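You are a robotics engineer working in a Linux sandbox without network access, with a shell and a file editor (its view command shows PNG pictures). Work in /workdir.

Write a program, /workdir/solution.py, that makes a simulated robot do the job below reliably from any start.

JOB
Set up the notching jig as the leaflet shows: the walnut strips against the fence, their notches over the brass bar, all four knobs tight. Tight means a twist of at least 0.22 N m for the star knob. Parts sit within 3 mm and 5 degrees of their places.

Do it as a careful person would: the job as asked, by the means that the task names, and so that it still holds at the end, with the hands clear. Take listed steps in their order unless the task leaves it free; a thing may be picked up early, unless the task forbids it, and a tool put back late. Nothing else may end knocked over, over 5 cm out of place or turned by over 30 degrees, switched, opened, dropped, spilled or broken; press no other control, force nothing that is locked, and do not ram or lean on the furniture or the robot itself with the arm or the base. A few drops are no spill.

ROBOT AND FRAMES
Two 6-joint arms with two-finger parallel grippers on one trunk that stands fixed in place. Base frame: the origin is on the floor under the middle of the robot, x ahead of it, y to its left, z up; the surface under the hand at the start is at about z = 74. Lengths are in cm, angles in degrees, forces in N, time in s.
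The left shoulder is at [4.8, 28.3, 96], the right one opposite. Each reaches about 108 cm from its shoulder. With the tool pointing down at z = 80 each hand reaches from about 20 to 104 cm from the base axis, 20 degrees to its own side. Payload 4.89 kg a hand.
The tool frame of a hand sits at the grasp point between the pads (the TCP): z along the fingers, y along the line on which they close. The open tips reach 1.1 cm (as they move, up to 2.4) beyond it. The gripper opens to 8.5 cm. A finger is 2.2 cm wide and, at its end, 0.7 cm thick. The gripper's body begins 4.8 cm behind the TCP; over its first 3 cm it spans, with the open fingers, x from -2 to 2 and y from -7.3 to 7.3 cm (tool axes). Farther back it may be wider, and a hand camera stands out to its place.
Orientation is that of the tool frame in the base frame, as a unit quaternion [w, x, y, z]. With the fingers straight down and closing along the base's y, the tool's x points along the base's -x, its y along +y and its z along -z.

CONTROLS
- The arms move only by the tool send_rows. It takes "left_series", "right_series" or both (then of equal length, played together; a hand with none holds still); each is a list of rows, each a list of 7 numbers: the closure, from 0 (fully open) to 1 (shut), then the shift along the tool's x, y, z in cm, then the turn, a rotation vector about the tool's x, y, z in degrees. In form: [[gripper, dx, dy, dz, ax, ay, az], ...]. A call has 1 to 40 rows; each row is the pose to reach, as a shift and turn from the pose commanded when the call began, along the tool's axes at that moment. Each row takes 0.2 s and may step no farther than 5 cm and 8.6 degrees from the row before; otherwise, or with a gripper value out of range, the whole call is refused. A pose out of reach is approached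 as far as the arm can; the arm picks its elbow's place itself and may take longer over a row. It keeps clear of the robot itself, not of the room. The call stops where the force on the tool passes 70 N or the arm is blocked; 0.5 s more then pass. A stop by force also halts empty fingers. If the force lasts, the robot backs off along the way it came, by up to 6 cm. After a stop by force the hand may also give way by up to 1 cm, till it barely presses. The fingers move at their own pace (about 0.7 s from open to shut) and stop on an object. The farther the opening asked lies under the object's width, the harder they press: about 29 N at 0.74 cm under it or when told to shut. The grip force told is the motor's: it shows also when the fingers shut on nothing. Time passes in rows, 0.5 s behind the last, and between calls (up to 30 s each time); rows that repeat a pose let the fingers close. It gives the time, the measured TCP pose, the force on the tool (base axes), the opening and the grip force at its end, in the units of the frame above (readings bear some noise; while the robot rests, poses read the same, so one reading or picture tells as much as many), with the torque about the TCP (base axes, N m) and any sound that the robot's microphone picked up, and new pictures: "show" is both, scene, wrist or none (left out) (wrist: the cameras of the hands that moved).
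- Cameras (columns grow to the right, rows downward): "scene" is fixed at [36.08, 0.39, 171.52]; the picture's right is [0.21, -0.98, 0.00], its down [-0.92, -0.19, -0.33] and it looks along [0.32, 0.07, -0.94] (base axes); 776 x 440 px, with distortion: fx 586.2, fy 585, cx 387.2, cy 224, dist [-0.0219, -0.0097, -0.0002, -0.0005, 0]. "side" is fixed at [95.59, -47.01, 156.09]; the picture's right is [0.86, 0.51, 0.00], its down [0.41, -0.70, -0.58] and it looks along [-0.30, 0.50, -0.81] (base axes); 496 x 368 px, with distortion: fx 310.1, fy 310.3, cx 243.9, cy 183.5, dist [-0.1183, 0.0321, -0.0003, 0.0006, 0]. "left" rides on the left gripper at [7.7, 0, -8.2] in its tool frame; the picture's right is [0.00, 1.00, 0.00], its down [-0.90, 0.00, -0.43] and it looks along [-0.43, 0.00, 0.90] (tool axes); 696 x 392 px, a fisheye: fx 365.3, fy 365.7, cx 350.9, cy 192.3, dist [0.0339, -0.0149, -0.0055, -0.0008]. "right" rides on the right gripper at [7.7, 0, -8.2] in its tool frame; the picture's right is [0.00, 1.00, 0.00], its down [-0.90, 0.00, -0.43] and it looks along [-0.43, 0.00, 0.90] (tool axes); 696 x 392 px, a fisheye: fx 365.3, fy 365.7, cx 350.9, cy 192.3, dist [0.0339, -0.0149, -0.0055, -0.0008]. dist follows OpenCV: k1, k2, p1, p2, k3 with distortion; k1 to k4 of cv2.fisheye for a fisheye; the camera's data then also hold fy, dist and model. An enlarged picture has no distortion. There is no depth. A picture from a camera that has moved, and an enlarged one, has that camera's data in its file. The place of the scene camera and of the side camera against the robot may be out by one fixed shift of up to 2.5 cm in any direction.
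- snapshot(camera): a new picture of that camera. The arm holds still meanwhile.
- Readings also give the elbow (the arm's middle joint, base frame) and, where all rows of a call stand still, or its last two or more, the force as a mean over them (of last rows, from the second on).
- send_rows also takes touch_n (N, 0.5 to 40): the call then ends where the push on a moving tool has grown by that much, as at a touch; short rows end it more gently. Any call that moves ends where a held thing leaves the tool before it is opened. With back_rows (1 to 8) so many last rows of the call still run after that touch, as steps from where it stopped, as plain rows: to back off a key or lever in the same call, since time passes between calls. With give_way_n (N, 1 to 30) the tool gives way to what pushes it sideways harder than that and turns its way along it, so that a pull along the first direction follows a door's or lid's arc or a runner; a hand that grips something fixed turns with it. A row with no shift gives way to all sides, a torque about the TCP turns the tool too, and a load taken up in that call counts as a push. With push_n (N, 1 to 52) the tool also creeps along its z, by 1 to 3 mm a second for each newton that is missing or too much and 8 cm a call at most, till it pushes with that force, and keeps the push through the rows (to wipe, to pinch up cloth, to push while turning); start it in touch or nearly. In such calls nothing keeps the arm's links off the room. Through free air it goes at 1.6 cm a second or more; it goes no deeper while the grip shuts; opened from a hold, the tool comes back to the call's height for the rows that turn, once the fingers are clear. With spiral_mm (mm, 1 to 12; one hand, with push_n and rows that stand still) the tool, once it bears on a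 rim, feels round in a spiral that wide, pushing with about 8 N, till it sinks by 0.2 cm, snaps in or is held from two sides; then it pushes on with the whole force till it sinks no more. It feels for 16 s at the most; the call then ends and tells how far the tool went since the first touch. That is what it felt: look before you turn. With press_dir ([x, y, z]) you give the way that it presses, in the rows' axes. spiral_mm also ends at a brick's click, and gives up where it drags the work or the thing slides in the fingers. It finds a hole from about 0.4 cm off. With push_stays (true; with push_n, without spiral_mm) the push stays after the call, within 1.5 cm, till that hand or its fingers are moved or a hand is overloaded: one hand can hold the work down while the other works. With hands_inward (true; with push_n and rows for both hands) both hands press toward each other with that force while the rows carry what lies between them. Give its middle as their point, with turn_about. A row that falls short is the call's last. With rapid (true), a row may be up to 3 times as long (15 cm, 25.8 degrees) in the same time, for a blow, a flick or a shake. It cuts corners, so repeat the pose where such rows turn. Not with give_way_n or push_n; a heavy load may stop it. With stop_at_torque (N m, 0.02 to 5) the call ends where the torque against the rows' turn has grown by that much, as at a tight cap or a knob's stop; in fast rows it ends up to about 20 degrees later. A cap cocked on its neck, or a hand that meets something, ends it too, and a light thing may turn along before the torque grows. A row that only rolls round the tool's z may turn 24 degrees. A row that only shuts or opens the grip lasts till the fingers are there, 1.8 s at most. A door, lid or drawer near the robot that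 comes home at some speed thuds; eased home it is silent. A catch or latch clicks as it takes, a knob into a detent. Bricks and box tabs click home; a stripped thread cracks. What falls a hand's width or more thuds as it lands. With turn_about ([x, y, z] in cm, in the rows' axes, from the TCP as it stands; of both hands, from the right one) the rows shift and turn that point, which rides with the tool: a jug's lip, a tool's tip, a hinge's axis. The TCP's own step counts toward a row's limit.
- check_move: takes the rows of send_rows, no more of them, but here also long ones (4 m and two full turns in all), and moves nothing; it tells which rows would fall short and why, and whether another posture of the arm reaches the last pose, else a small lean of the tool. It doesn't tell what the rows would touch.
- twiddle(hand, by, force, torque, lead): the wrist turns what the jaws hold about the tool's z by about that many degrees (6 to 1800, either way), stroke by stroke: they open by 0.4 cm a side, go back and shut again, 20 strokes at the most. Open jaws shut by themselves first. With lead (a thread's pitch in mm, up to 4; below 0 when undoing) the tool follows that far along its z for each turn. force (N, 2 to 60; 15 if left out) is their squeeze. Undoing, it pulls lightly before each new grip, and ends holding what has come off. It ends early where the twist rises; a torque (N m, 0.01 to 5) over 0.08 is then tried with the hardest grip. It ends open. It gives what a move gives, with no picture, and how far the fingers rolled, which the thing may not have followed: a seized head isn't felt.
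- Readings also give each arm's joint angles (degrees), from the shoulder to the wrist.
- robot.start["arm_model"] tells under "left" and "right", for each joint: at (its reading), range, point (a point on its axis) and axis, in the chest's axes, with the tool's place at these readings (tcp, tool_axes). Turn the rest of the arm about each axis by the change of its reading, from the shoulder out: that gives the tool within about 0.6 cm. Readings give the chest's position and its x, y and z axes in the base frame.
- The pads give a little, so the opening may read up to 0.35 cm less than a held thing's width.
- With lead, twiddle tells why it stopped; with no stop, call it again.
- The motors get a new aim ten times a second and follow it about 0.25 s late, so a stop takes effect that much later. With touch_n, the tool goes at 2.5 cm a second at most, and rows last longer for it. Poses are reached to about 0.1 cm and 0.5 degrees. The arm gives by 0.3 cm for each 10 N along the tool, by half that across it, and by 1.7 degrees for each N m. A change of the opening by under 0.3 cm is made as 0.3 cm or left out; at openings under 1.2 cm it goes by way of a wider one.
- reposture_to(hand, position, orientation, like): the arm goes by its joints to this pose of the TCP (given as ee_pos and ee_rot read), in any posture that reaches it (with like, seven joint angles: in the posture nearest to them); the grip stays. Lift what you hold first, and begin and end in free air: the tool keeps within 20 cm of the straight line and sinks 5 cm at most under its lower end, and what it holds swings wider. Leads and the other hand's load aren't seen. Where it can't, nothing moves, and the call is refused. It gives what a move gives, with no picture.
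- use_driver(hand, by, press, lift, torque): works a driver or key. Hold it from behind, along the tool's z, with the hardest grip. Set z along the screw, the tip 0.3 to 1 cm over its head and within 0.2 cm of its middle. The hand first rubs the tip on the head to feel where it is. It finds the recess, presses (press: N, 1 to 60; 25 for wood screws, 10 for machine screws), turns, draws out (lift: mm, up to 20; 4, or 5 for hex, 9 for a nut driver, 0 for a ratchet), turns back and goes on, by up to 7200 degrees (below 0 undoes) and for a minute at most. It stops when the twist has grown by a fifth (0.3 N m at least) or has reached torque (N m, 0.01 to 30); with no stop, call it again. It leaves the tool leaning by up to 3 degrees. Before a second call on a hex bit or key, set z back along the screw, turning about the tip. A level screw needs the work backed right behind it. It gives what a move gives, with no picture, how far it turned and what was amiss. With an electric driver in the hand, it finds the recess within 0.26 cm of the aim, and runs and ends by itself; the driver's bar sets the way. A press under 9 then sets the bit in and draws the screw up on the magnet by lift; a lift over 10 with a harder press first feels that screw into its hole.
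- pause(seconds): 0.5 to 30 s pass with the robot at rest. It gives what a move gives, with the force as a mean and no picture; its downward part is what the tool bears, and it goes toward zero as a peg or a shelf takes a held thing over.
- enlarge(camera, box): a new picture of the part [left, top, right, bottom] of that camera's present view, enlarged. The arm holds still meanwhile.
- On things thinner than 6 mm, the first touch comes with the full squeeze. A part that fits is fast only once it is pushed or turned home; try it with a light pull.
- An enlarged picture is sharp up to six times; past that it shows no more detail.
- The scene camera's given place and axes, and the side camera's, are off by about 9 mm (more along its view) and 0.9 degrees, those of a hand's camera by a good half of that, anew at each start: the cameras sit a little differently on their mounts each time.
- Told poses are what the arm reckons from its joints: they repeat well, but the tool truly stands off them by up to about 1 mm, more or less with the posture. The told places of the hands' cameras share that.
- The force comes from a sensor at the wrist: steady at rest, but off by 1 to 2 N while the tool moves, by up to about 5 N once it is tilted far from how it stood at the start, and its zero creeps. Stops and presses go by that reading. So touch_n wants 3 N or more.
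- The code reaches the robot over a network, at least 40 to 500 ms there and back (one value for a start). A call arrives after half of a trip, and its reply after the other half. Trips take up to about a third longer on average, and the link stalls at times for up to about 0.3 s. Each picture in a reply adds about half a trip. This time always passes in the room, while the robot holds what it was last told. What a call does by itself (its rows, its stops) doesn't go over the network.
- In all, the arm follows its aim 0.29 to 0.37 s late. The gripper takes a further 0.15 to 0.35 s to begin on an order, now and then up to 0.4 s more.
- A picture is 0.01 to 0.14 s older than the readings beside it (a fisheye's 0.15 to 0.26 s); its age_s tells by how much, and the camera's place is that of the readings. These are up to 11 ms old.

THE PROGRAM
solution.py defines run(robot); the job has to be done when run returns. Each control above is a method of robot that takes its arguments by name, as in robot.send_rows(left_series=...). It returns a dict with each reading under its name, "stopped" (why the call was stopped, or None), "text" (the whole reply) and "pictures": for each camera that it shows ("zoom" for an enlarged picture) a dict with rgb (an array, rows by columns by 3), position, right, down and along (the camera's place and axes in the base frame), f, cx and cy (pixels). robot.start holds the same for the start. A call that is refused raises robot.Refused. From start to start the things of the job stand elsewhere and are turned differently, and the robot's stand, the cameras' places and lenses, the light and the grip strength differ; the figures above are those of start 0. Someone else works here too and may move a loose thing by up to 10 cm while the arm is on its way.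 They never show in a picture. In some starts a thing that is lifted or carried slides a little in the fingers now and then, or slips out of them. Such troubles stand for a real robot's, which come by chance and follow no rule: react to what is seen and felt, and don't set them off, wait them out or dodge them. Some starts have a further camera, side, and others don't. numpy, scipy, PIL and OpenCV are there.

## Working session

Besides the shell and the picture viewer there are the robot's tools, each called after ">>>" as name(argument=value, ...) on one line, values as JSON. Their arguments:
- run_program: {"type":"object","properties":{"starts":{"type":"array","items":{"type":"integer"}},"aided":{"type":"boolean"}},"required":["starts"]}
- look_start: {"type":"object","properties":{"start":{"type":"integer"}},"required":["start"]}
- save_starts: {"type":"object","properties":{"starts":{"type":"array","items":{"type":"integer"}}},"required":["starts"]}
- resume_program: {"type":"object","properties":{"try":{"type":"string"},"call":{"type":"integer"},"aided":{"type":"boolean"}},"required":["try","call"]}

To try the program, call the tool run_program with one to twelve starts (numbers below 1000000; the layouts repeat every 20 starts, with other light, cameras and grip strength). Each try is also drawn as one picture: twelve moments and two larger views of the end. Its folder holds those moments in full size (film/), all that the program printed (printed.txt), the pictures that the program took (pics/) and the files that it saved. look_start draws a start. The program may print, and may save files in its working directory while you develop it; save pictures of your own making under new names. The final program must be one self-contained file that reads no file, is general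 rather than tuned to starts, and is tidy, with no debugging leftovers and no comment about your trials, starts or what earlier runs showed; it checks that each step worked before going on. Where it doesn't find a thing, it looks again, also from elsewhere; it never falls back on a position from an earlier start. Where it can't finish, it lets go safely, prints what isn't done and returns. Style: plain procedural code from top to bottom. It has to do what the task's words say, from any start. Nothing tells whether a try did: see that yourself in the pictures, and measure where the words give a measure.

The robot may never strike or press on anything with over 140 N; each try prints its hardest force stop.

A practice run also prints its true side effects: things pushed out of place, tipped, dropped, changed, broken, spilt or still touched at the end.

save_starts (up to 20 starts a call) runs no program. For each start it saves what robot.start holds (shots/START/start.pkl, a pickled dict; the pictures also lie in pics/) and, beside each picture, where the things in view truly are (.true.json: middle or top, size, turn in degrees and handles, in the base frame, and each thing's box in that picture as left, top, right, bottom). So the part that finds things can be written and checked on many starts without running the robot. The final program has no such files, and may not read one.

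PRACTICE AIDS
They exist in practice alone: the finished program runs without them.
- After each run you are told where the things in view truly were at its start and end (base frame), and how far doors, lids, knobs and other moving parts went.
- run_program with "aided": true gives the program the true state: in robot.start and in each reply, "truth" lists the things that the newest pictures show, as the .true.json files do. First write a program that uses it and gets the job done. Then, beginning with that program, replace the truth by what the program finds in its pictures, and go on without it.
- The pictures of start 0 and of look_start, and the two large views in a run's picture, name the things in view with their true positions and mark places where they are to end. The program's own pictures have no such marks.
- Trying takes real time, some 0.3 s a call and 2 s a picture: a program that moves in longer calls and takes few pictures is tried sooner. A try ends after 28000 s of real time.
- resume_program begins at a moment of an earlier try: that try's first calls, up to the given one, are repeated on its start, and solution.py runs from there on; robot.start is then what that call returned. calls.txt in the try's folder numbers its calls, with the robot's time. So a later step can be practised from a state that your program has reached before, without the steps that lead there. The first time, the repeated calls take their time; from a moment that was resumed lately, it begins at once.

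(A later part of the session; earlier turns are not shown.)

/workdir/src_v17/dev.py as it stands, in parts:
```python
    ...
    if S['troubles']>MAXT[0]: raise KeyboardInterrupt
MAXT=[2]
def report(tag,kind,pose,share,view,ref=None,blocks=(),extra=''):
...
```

```bash
cd /workdir; cp src/exp.py src/exp_drop.py.txt; cp src/exp_full.py.txt src/exp.py; cat src_v17/[a-z]_*.py src_v17/dev.py src/exp.py | sed 's/^MAXT=\[2\]/MAXT=[6]/' > solution.py; python3 -m py_compile solution.py; grep -n "MAXT" solution.py; cat tools/stat.py tools/off.py; ls runs | tail -30
```

```text
1178:    if S['troubles']>MAXT[0]: raise KeyboardInterrupt
1179:MAXT=[6]
import sys,re,glob,collections,numpy as np
Q=collections.defaultdict(list); low=collections.defaultdict(list); odd=[]
for f in sorted(glob.glob(f'/workdir/runs/{sys.argv[1]}_start*/log.txt')):
    s=f.split('_start')[1].split('/')[0]; kind=None; seq=[]
    for l in open(f):
        m=re.match(r'(look|held|check|tight|hover|board|calibrated) #(\d+) (\w+) .* q=([\d.]+)',l)
        if m:
            tag,n,k,q=m.groups(); q=float(q)
            if tag=='look':
                e=re.search(r'ERR\[([^\]]*)\]',l); c=float(re.search(r'q=[\d.]+ +\[ *([\d.]+)',l).group(1))
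                err=np.array(e.group(1).split(),float) if e else np.zeros(3)
                q=min(q,c)
                if np.linalg.norm(err[:2])>1.5: tag='FALSElook'
                elif abs(err[2])>0.3 or np.linalg.norm(err[:2])>0.3: odd.append(f'{s}#{n} {k} err{err} q{q}')
            if tag=='held':
                kind=k; d=re.search(r'd=\[([^\]]*)\] y(\S+) t\[([^\]]*)\]',l)
                a=np.array(d.group(1).split(),float); t=np.array(d.group(3).split(),float)
                if np.abs(a).max()>0.3 or np.abs(t).max()>2.5: odd.append(f'{s}#{n} held {k} d{a} t{t} q{q}')
                seq=[]; low[k].append(seq)
            Q[tag,k].append((q,s,n))
        m=re.match(r'lowered #\d+ +\[([^\]]*)\]',l)
        if m: seq.append(round(float(m.group(1).split()[2]),1))
        if l.startswith(('Trouble','The ','FAILED','ABORT','Trace')): odd.append(s+' '+l.strip()[:150])
for k,v in sorted(Q.items()):
    v.sort(reverse=k[0].startswith('FALSE')); print(*k,len(v),' '.join(f'{q:.2f}@{s}#{n}' for q,s,n in v[:4]),'med',np.median([a[0] for a in v]).round(2))
for k,v in low.items(): print(k,len(v),[x for x in v if len(x)!=1])
print('\n'.join(odd))
import sys,pickle,json,glob,time,types
src=''.join(open(f).read() for f in sorted(glob.glob('/workdir/src/[a-z]_*.py')))+open('/workdir/src/dev.py').read()
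exec(compile(src,'all','exec'),globals()); print=_print
def load_shot(s):
    st=pickle.load(open(f'/workdir/shots/{s}/start.pkl','rb'))
    seen={}
    for f in glob.glob(f'/workdir/shots/{s}/pics/*.true.json'):
        for t in json.load(open(f))['things']: seen[(t['name'],tuple(t['centre']))]=t
    start_up(types.SimpleNamespace(start=st))
    return st,[true_pose(t) for t in seen.values()]
def load_survey(s):
    st,tr=load_shot(s)
    S.clear(); S.update(pickle.load(open(f'/workdir/runs/012_start{s}/survey.pkl','rb')))
    for _,a,b in S['views']:
        for v in (a,b): v['smooth']=cv2.GaussianBlur(v['rgb'].astype(np.float32),(0,0),0.8)
    return [t for t in tr if t[0]]
def load_cases(s,run='019'):
    st,tr=load_shot(s%10 if s%20<10 else 0)
    S.clear(); S.update(pickle.load(open(f'/workdir/runs/{run}_start{s}/cases.pkl','rb')))
    for c in S['cases']:
        for v in c[4]: v['smooth']=cv2.GaussianBlur(v['rgb'].astype(np.float32),(0,0),0.8)
    return S['cases']
012_start6
012_start7
012_start8
012_start9
013_start0
013_start1
013_start3
014_start0
014_start1
014_start3
015_start0
015_start1
015_start3
016_start0
016_start1
016_start3
017_start0
017_start1
017_start2
017_start3
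017_start5
017_start8
018_start0
018_start3
018_start7
019_start21
019_start24
019_start26
019_start27
019_start29
```

>>> run_program(starts=[4,6,7,9,40,41,42,43,45,48,64,66], aided=true)

```text
start 4: the program ran to its end; ended at 604 s after 290 calls; force stops 0; side effects: none; picture: runs/020_start4/film.png
truly, at the start (base frame, cm): notching board middle [65.5, -2.2, 77.3], turned -90.0 degrees; pine fence middle [49.1, 1.2, 75.6], turned -84.0 degrees; brass index bar middle [41.7, 27.0, 74.8], turned -65.0 degrees; walnut strip middle [64.5, 29.2, 75.7], turned 0.0 degrees; walnut strip middle [64.5, 25.6, 75.7], turned 0.0 degrees; walnut strip middle [64.5, 22.0, 75.7], turned 0.0 degrees; walnut strip middle [64.5, 18.4, 75.7], turned 0.0 degrees; hold-down arm middle [47.3, -30.6, 74.8], turned 38.0 degrees; hold-down arm middle [50.5, -20.4, 74.8], turned 72.0 degrees; star knob middle [64.7, -28.5, 75.2], turned -15.0 degrees; star knob middle [71.2, -35.6, 75.2], turned -27.0 degrees; star knob middle [75.8, -26.2, 75.2], turned -73.0 degrees; star knob middle [88.7, -31.3, 75.2], turned -87.0 degrees; corner peg middle [56.7, -58.0, 76.2], turned -90.0 degrees; corner peg middle [61.2, -58.0, 76.2], turned -90.0 degrees; corner peg middle [65.7, -58.0, 76.2], turned -90.0 degrees
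truly, at the end (base frame, cm): notching board middle [65.7, -2.3, 77.3], turned -89.0 degrees; pine fence middle [71.3, -2.2, 77.6], turned -89.0 degrees; brass index bar middle [66.0, -2.3, 76.0], turned -89.0 degrees; walnut strip middle [64.5, 29.2, 75.7], turned 0.0 degrees; walnut strip middle [68.2, -2.3, 77.0], turned -89.0 degrees; walnut strip middle [67.5, -2.3, 77.0], turned -89.0 degrees; walnut strip middle [68.9, -2.3, 77.0], turned -89.0 degrees; hold-down arm middle [47.3, -30.6, 74.8], turned 38.0 degrees; hold-down arm middle [50.5, -20.4, 74.8], turned 72.0 degrees; star knob middle [71.0, 9.0, 80.4], turned -7.0 degrees; star knob middle [71.5, -13.4, 80.4], turned -85.0 degrees; star knob middle [75.8, -26.2, 75.2], turned -73.0 degrees; star knob middle [88.7, -31.3, 75.2], turned -87.0 degrees; corner peg middle [56.7, -58.0, 76.2], turned -90.0 degrees; corner peg middle [61.2, -58.0, 76.2], turned -90.0 degrees; corner peg middle [65.7, -58.0, 76.2], turned -90.0 degrees
FAILED at 7 it did not work in four attempts

start 6: the program ran to its end; ended at 887 s after 419 calls; force stops 0; side effects: none; picture: runs/020_start6/film.png
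truly, at the start (base frame, cm): notching board middle [70.5, -7.2, 77.3], turned -90.0 degrees; pine fence middle [55.7, -14.7, 75.6], turned 91.0 degrees; brass index bar middle [48.2, 18.3, 74.8], turned -63.0 degrees; walnut strip middle [69.5, 24.2, 75.7], turned 0.0 degrees; walnut strip middle [69.5, 20.6, 75.7], turned 0.0 degrees; walnut strip middle [69.5, 17.0, 75.7], turned 0.0 degrees; walnut strip middle [69.5, 13.4, 75.7], turned 0.0 degrees; hold-down arm middle [48.9, -12.9, 74.8], turned -160.0 degrees; hold-down arm middle [73.4, -28.8, 74.8], turned -9.0 degrees; star knob middle [66.4, -31.3, 75.2], turned 64.0 degrees; star knob middle [69.8, -39.4, 75.2], turned -83.0 degrees; star knob middle [82.0, -31.2, 75.2], turned 89.0 degrees; star knob middle [90.3, -40.5, 75.2], turned -177.0 degrees; corner peg middle [66.2, -63.0, 76.2], turned -90.0 degrees; corner peg middle [61.7, -63.0, 76.2], turned -90.0 degrees; corner peg middle [70.7, -63.0, 76.2], turned -90.0 degrees
truly, at the end (base frame, cm): notching board middle [70.3, -7.2, 77.3], turned -90.0 degrees; pine fence middle [75.8, -7.2, 77.6], turned 90.0 degrees; brass index bar middle [70.7, -7.2, 76.0], turned -90.0 degrees; walnut strip middle [71.2, -7.2, 77.0], turned -90.0 degrees; walnut strip middle [73.4, -7.2, 77.0], turned -90.0 degrees; walnut strip middle [72.7, -7.2, 77.0], turned -90.0 degrees; walnut strip middle [72.0, -7.2, 77.0], turned -90.0 degrees; hold-down arm middle [68.8, 0.1, 77.6], turned -89.0 degrees; hold-down arm middle [68.7, -14.4, 77.6], turned -90.0 degrees; star knob middle [68.3, 0.0, 80.4], turned 95.0 degrees; star knob middle [75.9, 4.0, 80.4], turned -14.0 degrees; star knob middle [68.3, -14.4, 80.4], turned 84.0 degrees; star knob middle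 [75.9, -18.4, 80.4], turned -91.0 degrees; corner peg middle [61.7, -63.0, 76.2], turned -90.0 degrees; corner peg middle [66.2, -63.0, 76.2], turned -90.0 degrees; corner peg middle [70.7, -63.0, 76.2], turned -90.0 degrees
DONE troubles 2

start 7: the program ran to its end; ended at 881 s after 426 calls; force stops 0; side effects: none; picture: runs/020_start7/film.png
truly, at the start (base frame, cm): notching board middle [65.5, -2.2, 77.3], turned -90.0 degrees; pine fence middle [48.2, -1.6, 75.6], turned -81.0 degrees; brass index bar middle [47.5, 23.3, 75.5], turned 0.0 degrees; walnut strip middle [64.5, 29.2, 75.7], turned 0.0 degrees; walnut strip middle [64.5, 25.6, 75.7], turned 0.0 degrees; walnut strip middle [64.5, 22.0, 75.7], turned 0.0 degrees; walnut strip middle [64.5, 18.4, 75.7], turned 0.0 degrees; hold-down arm middle [46.0, -35.3, 74.8], turned -2.0 degrees; hold-down arm middle [52.8, -24.2, 74.8], turned -114.0 degrees; star knob middle [65.1, -22.4, 75.2], turned 156.0 degrees; star knob middle [63.2, -31.6, 75.2], turned -115.0 degrees; star knob middle [70.0, -29.9, 75.2], turned -135.0 degrees; star knob middle [80.1, -32.7, 75.2], turned 119.0 degrees; leaflet middle [88.6, 3.4, 87.3], turned -86.0 degrees; corner peg middle [56.7, -58.0, 76.2], turned -90.0 degrees
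truly, at the end (base frame, cm): notching board middle [65.4, -2.4, 77.3], turned -90.0 degrees; pine fence middle [71.0, -2.4, 77.6], turned -90.0 degrees; brass index bar middle [65.8, -2.4, 76.0], turned 90.0 degrees; walnut strip middle [66.4, -2.4, 77.0], turned -90.0 degrees; walnut strip middle [67.1, -2.4, 77.0], turned -90.0 degrees; walnut strip middle [67.8, -2.3, 77.0], turned -90.0 degrees; walnut strip middle [68.5, -2.3, 77.0], turned -90.0 degrees; hold-down arm middle [63.9, -9.6, 77.6], turned -90.0 degrees; hold-down arm middle [63.9, 4.9, 77.6], turned -90.0 degrees; star knob middle [71.0, 8.8, 80.4], turned 172.0 degrees; star knob middle [71.0, -13.6, 80.4], turned -86.0 degrees; star knob middle [63.4, 4.8, 80.4], turned -139.0 degrees; star knob middle [63.4, -9.6, 80.4], turned 148.0 degrees; corner peg middle [56.7, -58.0, 76.2], turned -90.0 degrees; corner peg middle [61.2, -58.0, 76.2], turned -90.0 degrees; corner peg middle [65.7, -58.0, 76.2], turned -90.0 degrees
DONE troubles 2

start 9: the program ran to its end; ended at 1004 s after 400 calls; force stops 0; side effects: none; picture: runs/020_start9/film.png
truly, at the start (base frame, cm): notching board middle [65.5, -2.2, 77.3], turned -90.0 degrees; pine fence middle [47.6, -2.2, 75.6], turned 91.0 degrees; brass index bar middle [43.3, 21.6, 74.8], turned 58.0 degrees; walnut strip middle [64.5, 31.5, 75.0], turned -1.0 degrees; walnut strip middle [64.5, 25.6, 75.7], turned 0.0 degrees; walnut strip middle [64.5, 22.0, 75.7], turned 0.0 degrees; walnut strip middle [64.5, 18.4, 75.7], turned 0.0 degrees; hold-down arm middle [72.6, -33.0, 74.8], turned 11.0 degrees; hold-down arm middle [58.5, -22.2, 75.6], turned 85.0 degrees; star knob middle [67.7, -23.5, 75.2],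 turned 20.0 degrees; star knob middle [66.2, -33.4, 75.2], turned -88.0 degrees; star knob middle [73.5, -24.7, 75.2], turned -90.0 degrees; star knob middle [81.1, -29.0, 75.2], turned 126.0 degrees; corner peg middle [61.2, -58.0, 76.2], turned -90.0 degrees; corner peg middle [65.7, -58.0, 76.2], turned -90.0 degrees; corner peg middle [56.7, -58.0, 76.2], turned -90.0 degrees
truly, at the end (base frame, cm): notching board middle [65.2, -2.4, 77.3], turned -90.0 degrees; pine fence middle [70.9, -2.3, 77.6], turned 90.0 degrees; brass index bar middle [65.7, -2.3, 76.0], turned 90.0 degrees; walnut strip middle [66.3, -2.3, 77.0], turned -90.0 degrees; walnut strip middle [68.4, -2.3, 77.0], turned -90.0 degrees; walnut strip middle [67.7, -2.3, 77.0], turned -90.0 degrees; walnut strip middle [67.0, -2.3, 77.0], turned -90.0 degrees; hold-down arm middle [63.7, 4.8, 77.6], turned -89.0 degrees; hold-down arm middle [63.8, -9.6, 77.6], turned -90.0 degrees; star knob middle [70.8, 8.9, 80.4], turned 51.0 degrees; star knob middle [70.9, -13.5, 80.4], turned -85.0 degrees; star knob middle [63.3, -9.6, 80.4], turned -95.0 degrees; star knob middle [63.2, 4.8, 80.4], turned 162.0 degrees; corner peg middle [56.7, -58.0, 76.2], turned -90.0 degrees; corner peg middle [61.2, -58.0, 76.2], turned -90.0 degrees; corner peg middle [65.7, -58.0, 76.2], turned -90.0 degrees
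DONE troubles 0

start 40: the program ran to its end; ended at 309 s after 174 calls; force stops 0; side effects: none; picture: runs/020_start40/film.png
truly, at the start (base frame, cm): notching board middle [69.5, 2.9, 77.3], turned -90.0 degrees; pine fence middle [54.9, 3.2, 75.6], turned -93.0 degrees; brass index bar middle [48.7, 25.8, 74.8], turned 139.0 degrees; walnut strip middle [69.5, 34.2, 75.7], turned 0.0 degrees; walnut strip middle [69.5, 30.6, 75.7], turned 0.0 degrees; walnut strip middle [69.5, 27.0, 75.7], turned 0.0 degrees; walnut strip middle [69.5, 23.4, 75.7], turned 0.0 degrees; hold-down arm middle [61.8, -24.4, 75.6], turned -147.0 degrees; hold-down arm middle [47.9, -10.2, 74.8], turned 14.0 degrees; star knob middle [83.5, -22.6, 75.2], turned -47.0 degrees; star knob middle [71.6, -22.5, 75.2], turned -89.0 degrees; star knob middle [77.0, -16.3, 75.2], turned 82.0 degrees; star knob middle [85.7, -30.7, 75.2], turned 58.0 degrees; leaflet middle [96.0, 3.6, 87.3], turned -88.0 degrees
truly, at the end (base frame, cm): notching board middle [69.5, 2.9, 77.3], turned -90.0 degrees; pine fence middle [54.9, 3.2, 75.6], turned -93.0 degrees; brass index bar middle [48.7, 25.8, 74.8], turned 139.0 degrees; walnut strip middle [69.5, 34.2, 75.7], turned 0.0 degrees; walnut strip middle [69.5, 30.6, 75.7], turned 0.0 degrees; walnut strip middle [69.5, 27.0, 75.7], turned 0.0 degrees; walnut strip middle [69.5, 23.4, 75.7], turned 0.0 degrees; hold-down arm middle [61.8, -24.4, 75.6], turned -147.0 degrees; hold-down arm middle [47.9, -10.2, 74.8], turned 14.0 degrees; star knob middle [83.5, -22.6, 75.2], turned -47.0 degrees; star knob middle [71.6, -22.5, 75.2], turned -89.0 degrees; star knob middle [77.0, -16.3, 75.2], turned 82.0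 degrees; star knob middle [85.7, -30.7, 75.2], turned 58.0 degrees; corner peg middle [61.7, -53.0, 76.2], turned -90.0 degrees; corner peg middle [66.2, -53.0, 76.2], turned -90.0 degrees; numbered cross strip middle [56.2, -64.5, 75.6], turned -90.0 degrees
FAILED at 0 it did not work in four attempts

start 41: the program ran to its end; ended at 984 s after 398 calls; force stops 0; side effects: none; picture: runs/020_start41/film.png
truly, at the start (base frame, cm): notching board middle [65.5, 7.8, 77.3], turned -90.0 degrees; pine fence middle [50.5, 8.8, 75.6], turned -93.0 degrees; brass index bar middle [43.5, 23.1, 74.8], turned 155.0 degrees; walnut strip middle [64.5, 39.2, 75.7], turned 0.0 degrees; walnut strip middle [64.5, 35.6, 75.7], turned 0.0 degrees; walnut strip middle [64.5, 32.0, 75.7], turned 0.0 degrees; walnut strip middle [64.5, 28.4, 75.7], turned 0.0 degrees; hold-down arm middle [48.7, -11.5, 74.8], turned -76.0 degrees; hold-down arm middle [50.6, -20.9, 74.8], turned -95.0 degrees; star knob middle [64.0, -14.6, 75.2], turned -99.0 degrees; star knob middle [71.6, -25.5, 75.2], turned -60.0 degrees; star knob middle [76.0, -13.7, 75.2], turned -15.0 degrees; star knob middle [89.7, -17.1, 75.2], turned 173.0 degrees; leaflet middle [88.2, 19.0, 87.3], turned -88.0 degrees; corner peg middle [56.7, -48.0, 76.2], turned -90.0 degrees; corner peg middle [61.2, -48.0, 76.2], turned -90.0 degrees
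truly, at the end (base frame, cm): notching board middle [65.2, 7.4, 77.3], turned -90.0 degrees; pine fence middle [70.8, 7.5, 77.6], turned -90.0 degrees; brass index bar middle [65.6, 7.5, 76.0], turned 90.0 degrees; walnut strip middle [66.2, 7.5, 77.0], turned -90.0 degrees; walnut strip middle [66.9, 7.5, 77.0], turned -90.0 degrees; walnut strip middle [67.6, 7.5, 77.0], turned -90.0 degrees; walnut strip middle [68.3, 7.5, 77.0], turned -90.0 degrees; hold-down arm middle [63.7, 14.6, 77.6], turned -90.0 degrees; hold-down arm middle [63.8, 0.3, 77.6], turned -88.0 degrees; star knob middle [70.8, -3.7, 80.4], turned -77.0 degrees; star knob middle [63.2, 0.2, 80.4], turned -147.0 degrees; star knob middle [63.1, 14.6, 80.4], turned -13.0 degrees; star knob middle [70.7, 18.7, 80.4], turned 179.0 degrees; corner peg middle [56.7, -48.0, 76.2], turned -90.0 degrees; corner peg middle [61.2, -48.0, 76.2], turned -90.0 degrees; numbered cross strip middle [51.2, -59.5, 75.6], turned -90.0 degrees
DONE troubles 0

start 42: the program ran to its end; ended at 851 s after 397 calls; force stops 0; side effects: none; picture: runs/020_start42/film.png
truly, at the start (base frame, cm): notching board middle [65.5, -12.2, 77.3], turned -90.0 degrees; pine fence middle [50.6, -15.4, 75.6], turned -81.0 degrees; brass index bar middle [41.3, 7.6, 74.8], turned -130.0 degrees; walnut strip middle [64.5, 19.2, 75.7], turned 0.0 degrees; walnut strip middle [64.5, 15.6, 75.7], turned 0.0 degrees; walnut strip middle [64.5, 12.0, 75.7], turned 0.0 degrees; walnut strip middle [64.5, 8.4, 75.7], turned 0.0 degrees; hold-down arm middle [57.6, -41.0, 75.6], turned -38.0 degrees; hold-down arm middle [48.7, -37.2, 74.8], turned -28.0 degrees; star knob middle [68.5, -37.9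, 75.2], turned -96.0 degrees; star knob middle [66.6, -44.8, 75.2], turned 99.0 degrees; star knob middle [72.3, -32.3, 75.2], turned 83.0 degrees; star knob middle [82.8, -40.1, 75.2], turned 144.0 degrees; leaflet middle [87.8, -11.0, 87.3], turned -91.0 degrees
truly, at the end (base frame, cm): notching board middle [65.2, -12.4, 77.3], turned -90.0 degrees; pine fence middle [70.9, -12.4, 77.6], turned -90.0 degrees; brass index bar middle [65.7, -12.4, 76.0], turned -90.0 degrees; walnut strip middle [66.3, -12.5, 77.0], turned -90.0 degrees; walnut strip middle [67.0, -12.5, 77.0], turned -90.0 degrees; walnut strip middle [67.7, -12.5, 77.0], turned -90.0 degrees; walnut strip middle [68.4, -12.5, 77.0], turned -90.0 degrees; hold-down arm middle [63.7, -19.6, 77.6], turned -90.0 degrees; hold-down arm middle [63.8, -5.2, 77.6], turned -90.0 degrees; star knob middle [70.8, -23.6, 80.4], turned -94.0 degrees; star knob middle [70.8, -1.2, 80.4], turned 165.0 degrees; star knob middle [63.2, -5.2, 80.4], turned 93.0 degrees; star knob middle [63.2, -19.6, 80.4], turned 138.0 degrees; corner peg middle [56.7, -68.0, 76.2], turned -90.0 degrees; corner peg middle [61.2, -68.0, 76.2], turned -90.0 degrees; corner peg middle [65.7, -68.0, 76.2], turned -90.0 degrees
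DONE troubles 0

start 43: the program ran to its end; ended at 1110 s after 569 calls; force stops 1, the hardest at 70 N; side effects: none; picture: runs/020_start43/film.png
truly, at the start (base frame, cm): notching board middle [75.5, -12.2, 77.3], turned -90.0 degrees; pine fence middle [58.3, -11.9, 75.6], turned -73.0 degrees; brass index bar middle [57.5, 13.3, 75.5], turned 0.0 degrees; walnut strip middle [78.7, 21.8, 75.0], turned 0.0 degrees; walnut strip middle [74.5, 15.6, 75.7], turned 0.0 degrees; walnut strip middle [74.5, 12.0, 75.7], turned 0.0 degrees; walnut strip middle [74.5, 8.4, 75.7], turned 0.0 degrees; hold-down arm middle [62.7, -34.8, 74.8], turned -123.0 degrees; hold-down arm middle [53.5, -39.5, 74.8], turned 1.0 degrees; star knob middle [74.9, -34.9, 75.2], turned -78.0 degrees; star knob middle [75.2, -44.7, 75.2], turned -93.0 degrees; star knob middle [81.7, -33.4, 75.2], turned -101.0 degrees; star knob middle [86.7, -42.6, 75.2], turned 10.0 degrees; corner peg middle [66.7, -68.0, 76.2], turned -90.0 degrees; corner peg middle [71.2, -68.0, 76.2], turned -90.0 degrees
truly, at the end (base frame, cm): notching board middle [75.3, -12.3, 77.3], turned -90.0 degrees; pine fence middle [81.0, -12.3, 77.6], turned 90.0 degrees; brass index bar middle [75.7, -12.3, 76.0], turned 90.0 degrees; walnut strip middle [77.1, -12.3, 77.0], turned -90.0 degrees; walnut strip middle [78.5, -12.3, 77.0], turned -90.0 degrees; walnut strip middle [77.8, -12.3, 77.0], turned -90.0 degrees; walnut strip middle [76.4, -12.3, 77.0], turned -90.0 degrees; hold-down arm middle [73.8, -19.5, 77.6], turned -90.0 degrees; hold-down arm middle [73.8, -5.1, 77.6], turned -90.0 degrees; star knob middle [73.3, -5.1, 80.4], turned 149.0 degrees; star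 knob middle [75.8, -47.7, 75.7], turned -95.0 degrees; star knob middle [81.0, -23.5, 80.4], turned -96.0 degrees; star knob middle [80.9, -1.1, 80.4], turned 42.0 degrees; corner peg middle [66.7, -68.0, 76.2], turned -90.0 degrees; corner peg middle [71.2, -68.0, 76.2], turned -90.0 degrees; corner peg middle [75.7, -68.0, 76.2], turned -90.0 degrees
ABORT at 11

start 45: the program ran to its end; ended at 862 s after 413 calls; force stops 0; side effects: none; picture: runs/020_start45/film.png
truly, at the start (base frame, cm): notching board middle [75.5, -7.2, 77.3], turned -90.0 degrees; pine fence middle [57.4, -7.2, 75.6], turned 83.0 degrees; brass index bar middle [52.3, 23.6, 74.8], turned -6.0 degrees; walnut strip middle [74.5, 24.2, 75.7], turned 0.0 degrees; walnut strip middle [74.5, 20.6, 75.7], turned 0.0 degrees; walnut strip middle [74.5, 17.0, 75.7], turned 0.0 degrees; walnut strip middle [74.5, 13.4, 75.7], turned 0.0 degrees; hold-down arm middle [68.9, -32.9, 75.6], turned -90.0 degrees; hold-down arm middle [58.4, -28.8, 74.8], turned 40.0 degrees; star knob middle [75.0, -27.5, 75.2], turned -106.0 degrees; star knob middle [75.5, -39.0, 75.2], turned 144.0 degrees; star knob middle [84.6, -30.9, 75.2], turned 113.0 degrees; star knob middle [81.7, -37.1, 75.2], turned -88.0 degrees; corner peg middle [66.7, -63.0, 76.2], turned -90.0 degrees; corner peg middle [71.2, -63.0, 76.2], turned -90.0 degrees; corner peg middle [75.7, -63.0, 76.2], turned -90.0 degrees
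truly, at the end (base frame, cm): notching board middle [75.3, -7.3, 77.3], turned -90.0 degrees; pine fence middle [81.0, -7.4, 77.6], turned 90.0 degrees; brass index bar middle [75.7, -7.3, 76.0], turned -90.0 degrees; walnut strip middle [76.4, -7.3, 77.0], turned -90.0 degrees; walnut strip middle [77.1, -7.3, 77.0], turned -90.0 degrees; walnut strip middle [78.5, -7.3, 77.0], turned -90.0 degrees; walnut strip middle [77.8, -7.3, 77.0], turned -90.0 degrees; hold-down arm middle [73.8, -14.4, 77.6], turned -90.0 degrees; hold-down arm middle [73.9, -0.1, 77.6], turned -90.0 degrees; star knob middle [81.0, 3.9, 80.4], turned -75.0 degrees; star knob middle [73.4, -0.1, 80.4], turned 154.0 degrees; star knob middle [73.3, -14.5, 80.4], turned 81.0 degrees; star knob middle [80.9, -18.5, 80.4], turned -91.0 degrees; corner peg middle [66.7, -63.0, 76.2], turned -90.0 degrees; corner peg middle [71.2, -63.0, 76.2], turned -90.0 degrees; corner peg middle [75.7, -63.0, 76.2], turned -90.0 degrees
DONE troubles 1

start 48: the program ran to its end; ended at 888 s after 402 calls; force stops 0; side effects: none; picture: runs/020_start48/film.png
truly, at the start (base frame, cm): notching board middle [75.5, -7.2, 77.3], turned -90.0 degrees; pine fence middle [58.8, -12.3, 75.6], turned -87.0 degrees; brass index bar middle [53.5, 15.7, 74.8], turned -42.0 degrees; walnut strip middle [74.5, 24.2, 75.7], turned 0.0 degrees; walnut strip middle [74.5, 20.6, 75.7], turned 0.0 degrees; walnut strip middle [74.5, 17.0, 75.7], turned 0.0 degrees; walnut strip middle [74.5, 13.4, 75.7], turned 0.0 degrees; hold-down arm middle [54.7, -31.0, 74.8], turned 90.0 degrees; hold-down arm middle [67.9, -38.5, 75.6], turned 91.0 degrees; star knob middle [78.2, -29.7, 75.2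], turned -111.0 degrees; star knob middle [76.8, -37.0, 75.2], turned -172.0 degrees; star knob middle [91.4, -30.1, 75.2], turned 18.0 degrees; star knob middle [96.0, -40.1, 75.2], turned 67.0 degrees; corner peg middle [66.7, -63.0, 76.2], turned -90.0 degrees; corner peg middle [71.2, -63.0, 76.2], turned -90.0 degrees; corner peg middle [75.7, -63.0, 76.2], turned -90.0 degrees
truly, at the end (base frame, cm): notching board middle [75.3, -7.4, 77.3], turned -90.0 degrees; pine fence middle [80.9, -7.3, 77.6], turned -90.0 degrees; brass index bar middle [75.7, -7.3, 76.0], turned -90.0 degrees; walnut strip middle [77.0, -7.3, 77.0], turned -90.0 degrees; walnut strip middle [76.2, -7.3, 77.0], turned -90.0 degrees; walnut strip middle [78.4, -7.3, 77.0], turned -90.0 degrees; walnut strip middle [77.7, -7.3, 77.0], turned -90.0 degrees; hold-down arm middle [73.7, -0.2, 77.6], turned -90.0 degrees; hold-down arm middle [73.8, -14.6, 77.6], turned -90.0 degrees; star knob middle [80.8, 3.9, 80.4], turned -74.0 degrees; star knob middle [80.9, -18.5, 80.4], turned -152.0 degrees; star knob middle [73.2, -0.2, 80.4], turned 34.0 degrees; star knob middle [73.3, -14.6, 80.4], turned 141.0 degrees; corner peg middle [66.7, -63.0, 76.2], turned -90.0 degrees; corner peg middle [71.2, -63.0, 76.2], turned -90.0 degrees; corner peg middle [75.7, -63.0, 76.2], turned -90.0 degrees
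DONE troubles 0

start 64: the program ran to its end; ended at 998 s after 401 calls; force stops 0; side effects: none; picture: runs/020_start64/film.png
truly, at the start (base frame, cm): notching board middle [65.5, -2.2, 77.3], turned -90.0 degrees; pine fence middle [49.1, 1.2, 75.6], turned -84.0 degrees; brass index bar middle [41.7, 27.0, 74.8], turned -65.0 degrees; walnut strip middle [64.5, 29.2, 75.7], turned 0.0 degrees; walnut strip middle [64.5, 25.6, 75.7], turned 0.0 degrees; walnut strip middle [64.5, 22.0, 75.7], turned 0.0 degrees; walnut strip middle [64.5, 18.4, 75.7], turned 0.0 degrees; hold-down arm middle [47.3, -30.6, 74.8], turned 38.0 degrees; hold-down arm middle [50.5, -20.4, 74.8], turned 72.0 degrees; star knob middle [64.7, -28.5, 75.2], turned -15.0 degrees; star knob middle [71.2, -35.6, 75.2], turned -27.0 degrees; star knob middle [75.8, -26.2, 75.2], turned -73.0 degrees; star knob middle [88.7, -31.3, 75.2], turned -87.0 degrees; corner peg middle [56.7, -58.0, 76.2], turned -90.0 degrees; corner peg middle [61.2, -58.0, 76.2], turned -90.0 degrees; corner peg middle [65.7, -58.0, 76.2], turned -90.0 degrees
truly, at the end (base frame, cm): notching board middle [65.3, -2.3, 77.3], turned -90.0 degrees; pine fence middle [70.9, -2.3, 77.6], turned -90.0 degrees; brass index bar middle [65.7, -2.3, 76.0], turned -90.0 degrees; walnut strip middle [66.4, -2.3, 77.0], turned -90.0 degrees; walnut strip middle [68.5, -2.3, 77.0], turned -90.0 degrees; walnut strip middle [67.8, -2.3, 77.0], turned -90.0 degrees; walnut strip middle [67.1, -2.3, 77.0], turned -90.0 degrees; hold-down arm middle [63.8, 4.9, 77.6], turned -90.0 degrees; hold-down arm middle [63.8, -9.5, 77.6], turned -90.0 degrees; star knob middle [70.9, 8.9, 80.4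], turned -9.0 degrees; star knob middle [63.3, 4.9, 80.4], turned 43.0 degrees; star knob middle [63.3, -9.5, 80.4], turned -92.0 degrees; star knob middle [70.9, -13.5, 80.4], turned -86.0 degrees; corner peg middle [56.7, -58.0, 76.2], turned -90.0 degrees; corner peg middle [61.2, -58.0, 76.2], turned -90.0 degrees; corner peg middle [65.7, -58.0, 76.2], turned -90.0 degrees
DONE troubles 0

start 66: the program ran to its end; ended at 896 s after 400 calls; force stops 0; side effects: none; picture: runs/020_start66/film.png
truly, at the start (base frame, cm): notching board middle [70.5, -7.2, 77.3], turned -90.0 degrees; pine fence middle [55.7, -14.7, 75.6], turned 91.0 degrees; brass index bar middle [48.2, 18.3, 74.8], turned -63.0 degrees; walnut strip middle [69.5, 24.2, 75.7], turned 0.0 degrees; walnut strip middle [69.5, 20.6, 75.7], turned 0.0 degrees; walnut strip middle [69.5, 17.0, 75.7], turned 0.0 degrees; walnut strip middle [69.5, 13.4, 75.7], turned 0.0 degrees; hold-down arm middle [48.9, -12.9, 74.8], turned -160.0 degrees; hold-down arm middle [73.4, -28.8, 74.8], turned -9.0 degrees; star knob middle [66.4, -31.3, 75.2], turned 64.0 degrees; star knob middle [69.8, -39.4, 75.2], turned -83.0 degrees; star knob middle [82.0, -31.2, 75.2], turned 89.0 degrees; star knob middle [90.3, -40.5, 75.2], turned -177.0 degrees; corner peg middle [61.7, -63.0, 76.2], turned -90.0 degrees; corner peg middle [66.2, -63.0, 76.2], turned -90.0 degrees
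truly, at the end (base frame, cm): notching board middle [70.5, -7.3, 77.3], turned -90.0 degrees; pine fence middle [76.1, -7.2, 77.6], turned 90.0 degrees; brass index bar middle [70.9, -7.3, 76.0], turned -90.0 degrees; walnut strip middle [72.2, -7.2, 77.0], turned -90.0 degrees; walnut strip middle [73.6, -7.2, 77.0], turned -90.0 degrees; walnut strip middle [72.9, -7.3, 77.0], turned -90.0 degrees; walnut strip middle [71.5, -7.3, 77.0], turned -90.0 degrees; hold-down arm middle [69.0, -0.1, 77.6], turned -90.0 degrees; hold-down arm middle [69.0, -14.4, 77.6], turned -90.0 degrees; star knob middle [68.5, -0.1, 80.4], turned 96.0 degrees; star knob middle [76.1, -18.5, 80.4], turned -31.0 degrees; star knob middle [68.5, -14.5, 80.4], turned 83.0 degrees; star knob middle [76.1, 3.9, 80.4], turned -73.0 degrees; corner peg middle [61.7, -63.0, 76.2], turned -90.0 degrees; corner peg middle [66.2, -63.0, 76.2], turned -90.0 degrees; numbered cross strip middle [56.2, -74.5, 75.6], turned -90.0 degrees
DONE troubles 0
```

```bash
cd /workdir; python3 tools/stat.py 020; grep -v "^  #" runs/020_start40/log.txt | grep -v TRUE | cut -c1-200 | head -50
```

```text
FALSElook fence 1 0.12@66#49 med 0.12
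FALSElook knob 2 0.45@43#527 0.12@64#312 med 0.29
FALSElook strip 6 0.77@4#272 0.76@4#261 0.74@6#260 0.72@4#249 med 0.73
board board 126 0.87@6#198 0.88@4#199 0.88@43#303 0.89@43#400 med 1.0
calibrated board 24 0.71@40#34 0.91@43#35 0.97@42#17 0.97@42#34 med 0.99
check arm 20 0.82@48#313 0.83@64#308 0.84@6#311 0.85@42#290 med 0.88
check bar 11 0.77@9#175 0.79@7#177 0.81@45#192 0.83@41#176 med 0.85
check fence 11 0.92@41#68 0.94@66#71 0.95@9#68 0.96@45#68 med 0.97
check knob 41 0.80@64#110 0.84@64#356 0.85@64#153 0.86@42#396 med 0.89
check strip 43 0.76@41#269 0.81@41#223 0.81@66#226 0.84@43#219 med 0.95
held arm 20 0.88@41#282 0.88@48#306 0.88@6#323 0.89@66#305 med 0.96
held bar 11 0.95@7#169 0.98@43#188 1.00@4#167 1.00@41#168 med 1.0
held fence 11 0.97@45#60 0.97@66#64 0.99@7#60 1.00@4#60 med 1.0
held knob 41 0.88@48#369 0.88@66#368 0.89@43#126 0.89@48#124 med 0.93
held strip 43 0.96@4#187 0.96@4#211 0.96@41#188 0.96@41#235 med 1.0
hover board 126 0.77@64#185 0.77@64#208 0.77@64#232 0.77@64#255 med 0.99
look arm 22 0.80@42#275 0.81@9#274 0.83@42#294 0.83@7#322 med 0.92
look bar 12 0.65@41#160 0.67@43#163 0.73@42#161 0.74@4#159 med 0.76
look fence 11 0.73@43#50 0.73@6#49 0.75@48#49 0.77@4#49 med 0.82
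look knob 44 0.19@43#418 0.76@48#72 0.77@48#116 0.77@64#114 med 0.82
look strip 44 0.69@42#250 0.69@43#270 0.70@41#250 0.71@48#204 med 0.88
tight knob 41 0.88@41#392 0.90@48#151 0.90@9#394 0.91@4#149 med 0.93
fence 11 [[2.8, -0.0], [2.7, 2.2, 2.2, -0.1], [4.5, -0.0], [4.4, -0.1], [2.7, -0.1], [2.3, -0.1], [2.8, 2.3, -0.0], [4.6, -0.0]]
knob 41 [[1.3, 0.6], [1.3, 0.7], [1.3, 0.6], [1.3, 0.7], [1.3, 0.7], [1.3, 0.7], [1.3, 0.7], [1.3, 0.6], [1.3, 0.6], [1.3, 0.6], [1.2, 0.6], [1.3, 0.6], [1.3, 0.7], [1.3, 0.6], [1.3, 0.7], [1.3, 0.6], [1.3, 0.6], [1.2, 0.7], [1.2, 0.6]]
bar 11 [[0.7, 0.0], [0.6, -0.1], [0.7, -0.0], [0.7, 0.0], [0.8, -0.0], [0.8, 0.1], [0.7, -0.1], [0.7, -0.1], [0.7, -0.0]]
strip 43 [[0.8, -0.0], [0.7, -0.2], [0.3, 0.1], [0.6, -0.1], [0.7, -0.0]]
arm 20 [[0.8, -0.1], [0.8, -0.1], [0.7, -0.1], [0.7, -0.1], [0.7, -0.1], [0.8, -0.0], [1.9, 0.0], [0.7, -0.1], [0.8, -0.0], [0.8, 0.0], [1.0, -0.1], [2.4, -0.0], [0.8, 0.0]]
4 Trouble: the fingers missed the strip.
4 Trouble: the fingers missed the strip.
4 Trouble: the fingers missed the strip.
4 Trouble: the fingers missed the strip.
4 FAILED at 7 it did not work in four attempts
40 Trouble: no loose fence is to be seen.
40 Trouble: no loose fence is to be seen.
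40 Trouble: no loose fence is to be seen.
40 Trouble: no loose fence is to be seen.
40 FAILED at 0 it did not work in four attempts
43#163 bar err[ 0.71 -0.16  0.06] q0.67
43 Trouble: there is no room for the fingers round the bar.
43#255 held strip d[ 0.05 -0.03 -0.21] t[0.34 3.53] q1.0
43 Trouble: the left hand was stopped: stopped in row 4 (left hand): the held thing left the tool; the commanded pose is now the measured one.
43#292 held strip d[ 0.07 -0.    0.02] t[-0.01  3.53] q1.0
43 Trouble: the right hand was stopped: stopped in row 4 (right hand): the held thing left the tool; the commanded pose is now the measured one.
43#418 knob err[ 0.6  -0.26 -0.53] q0.19
43 Trouble: no loose knob is to be seen.
43 Trouble: the right hand was stopped: stopped in row 7 (right hand): the force on the tool passed its limit at 70 N (the readings are from after the st
43 Trouble: no loose knob is to be seen.
43 Trouble: no loose knob is to be seen.
43 ABORT at 11
45 Trouble: the fingers missed the knob.
6 Trouble: the fingers missed the strip.
6 Trouble: the fingers missed the strip.
64#177 strip err[-0.16 -0.06 -0.53] q0.96
66#305 held arm d[-0.11 -0.03  0.17] t[ 0.01 -3.2 ] q0.89
7 Trouble: the arm does not come free.
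7 Trouble: the arm does not come free.
calibrated #17 board [69.51  2.82 75.96] y-0.14 t[0. 0.] q=0.99   ERR[ 0.01 -0.08 -0.04] -0
calibrated #34 board [69.51 -0.62 76.09] y-179.93 t[0. 0.] q=0.71   ERR[ 0.01 -3.52  0.09] -180
seen fence []
seen bar [(0.31, [90.0, 18.0]), (0.29, [89.0, 12.0]), (0.29, [63.0, -21.0]), (0.28, [102.0, -5.0]), (0.28, [89.0, 15.0]), (0.26, [94.0, -3.0])]
seen strip []
seen arm [(0.68, [61.0, -24.0]), (0.44, [89.0, 16.0]), (0.41, [95.0, -5.0])]
seen knob [(0.43, [77.0, -17.0]), (0.41, [83.0, -23.0]), (0.39, [85.0, -31.0]), (0.36, [72.0, -23.0]), (0.34, [89.0, -4.0]), (0.33, [89.0, 16.0])]
STEP 0 the fence after call 46 clock 90.9
seen fence []
seen fence []
seen fence []
Trouble: no loose fence is to be seen.
seen fence []
seen fence []
seen fence []
Trouble: no loose fence is to be seen.
seen fence []
seen fence []
seen fence []
Trouble: no loose fence is to be seen.
seen fence []
seen fence []
seen fence []
Trouble: no loose fence is to be seen.
FAILED at 0 it did not work in four attempts
```

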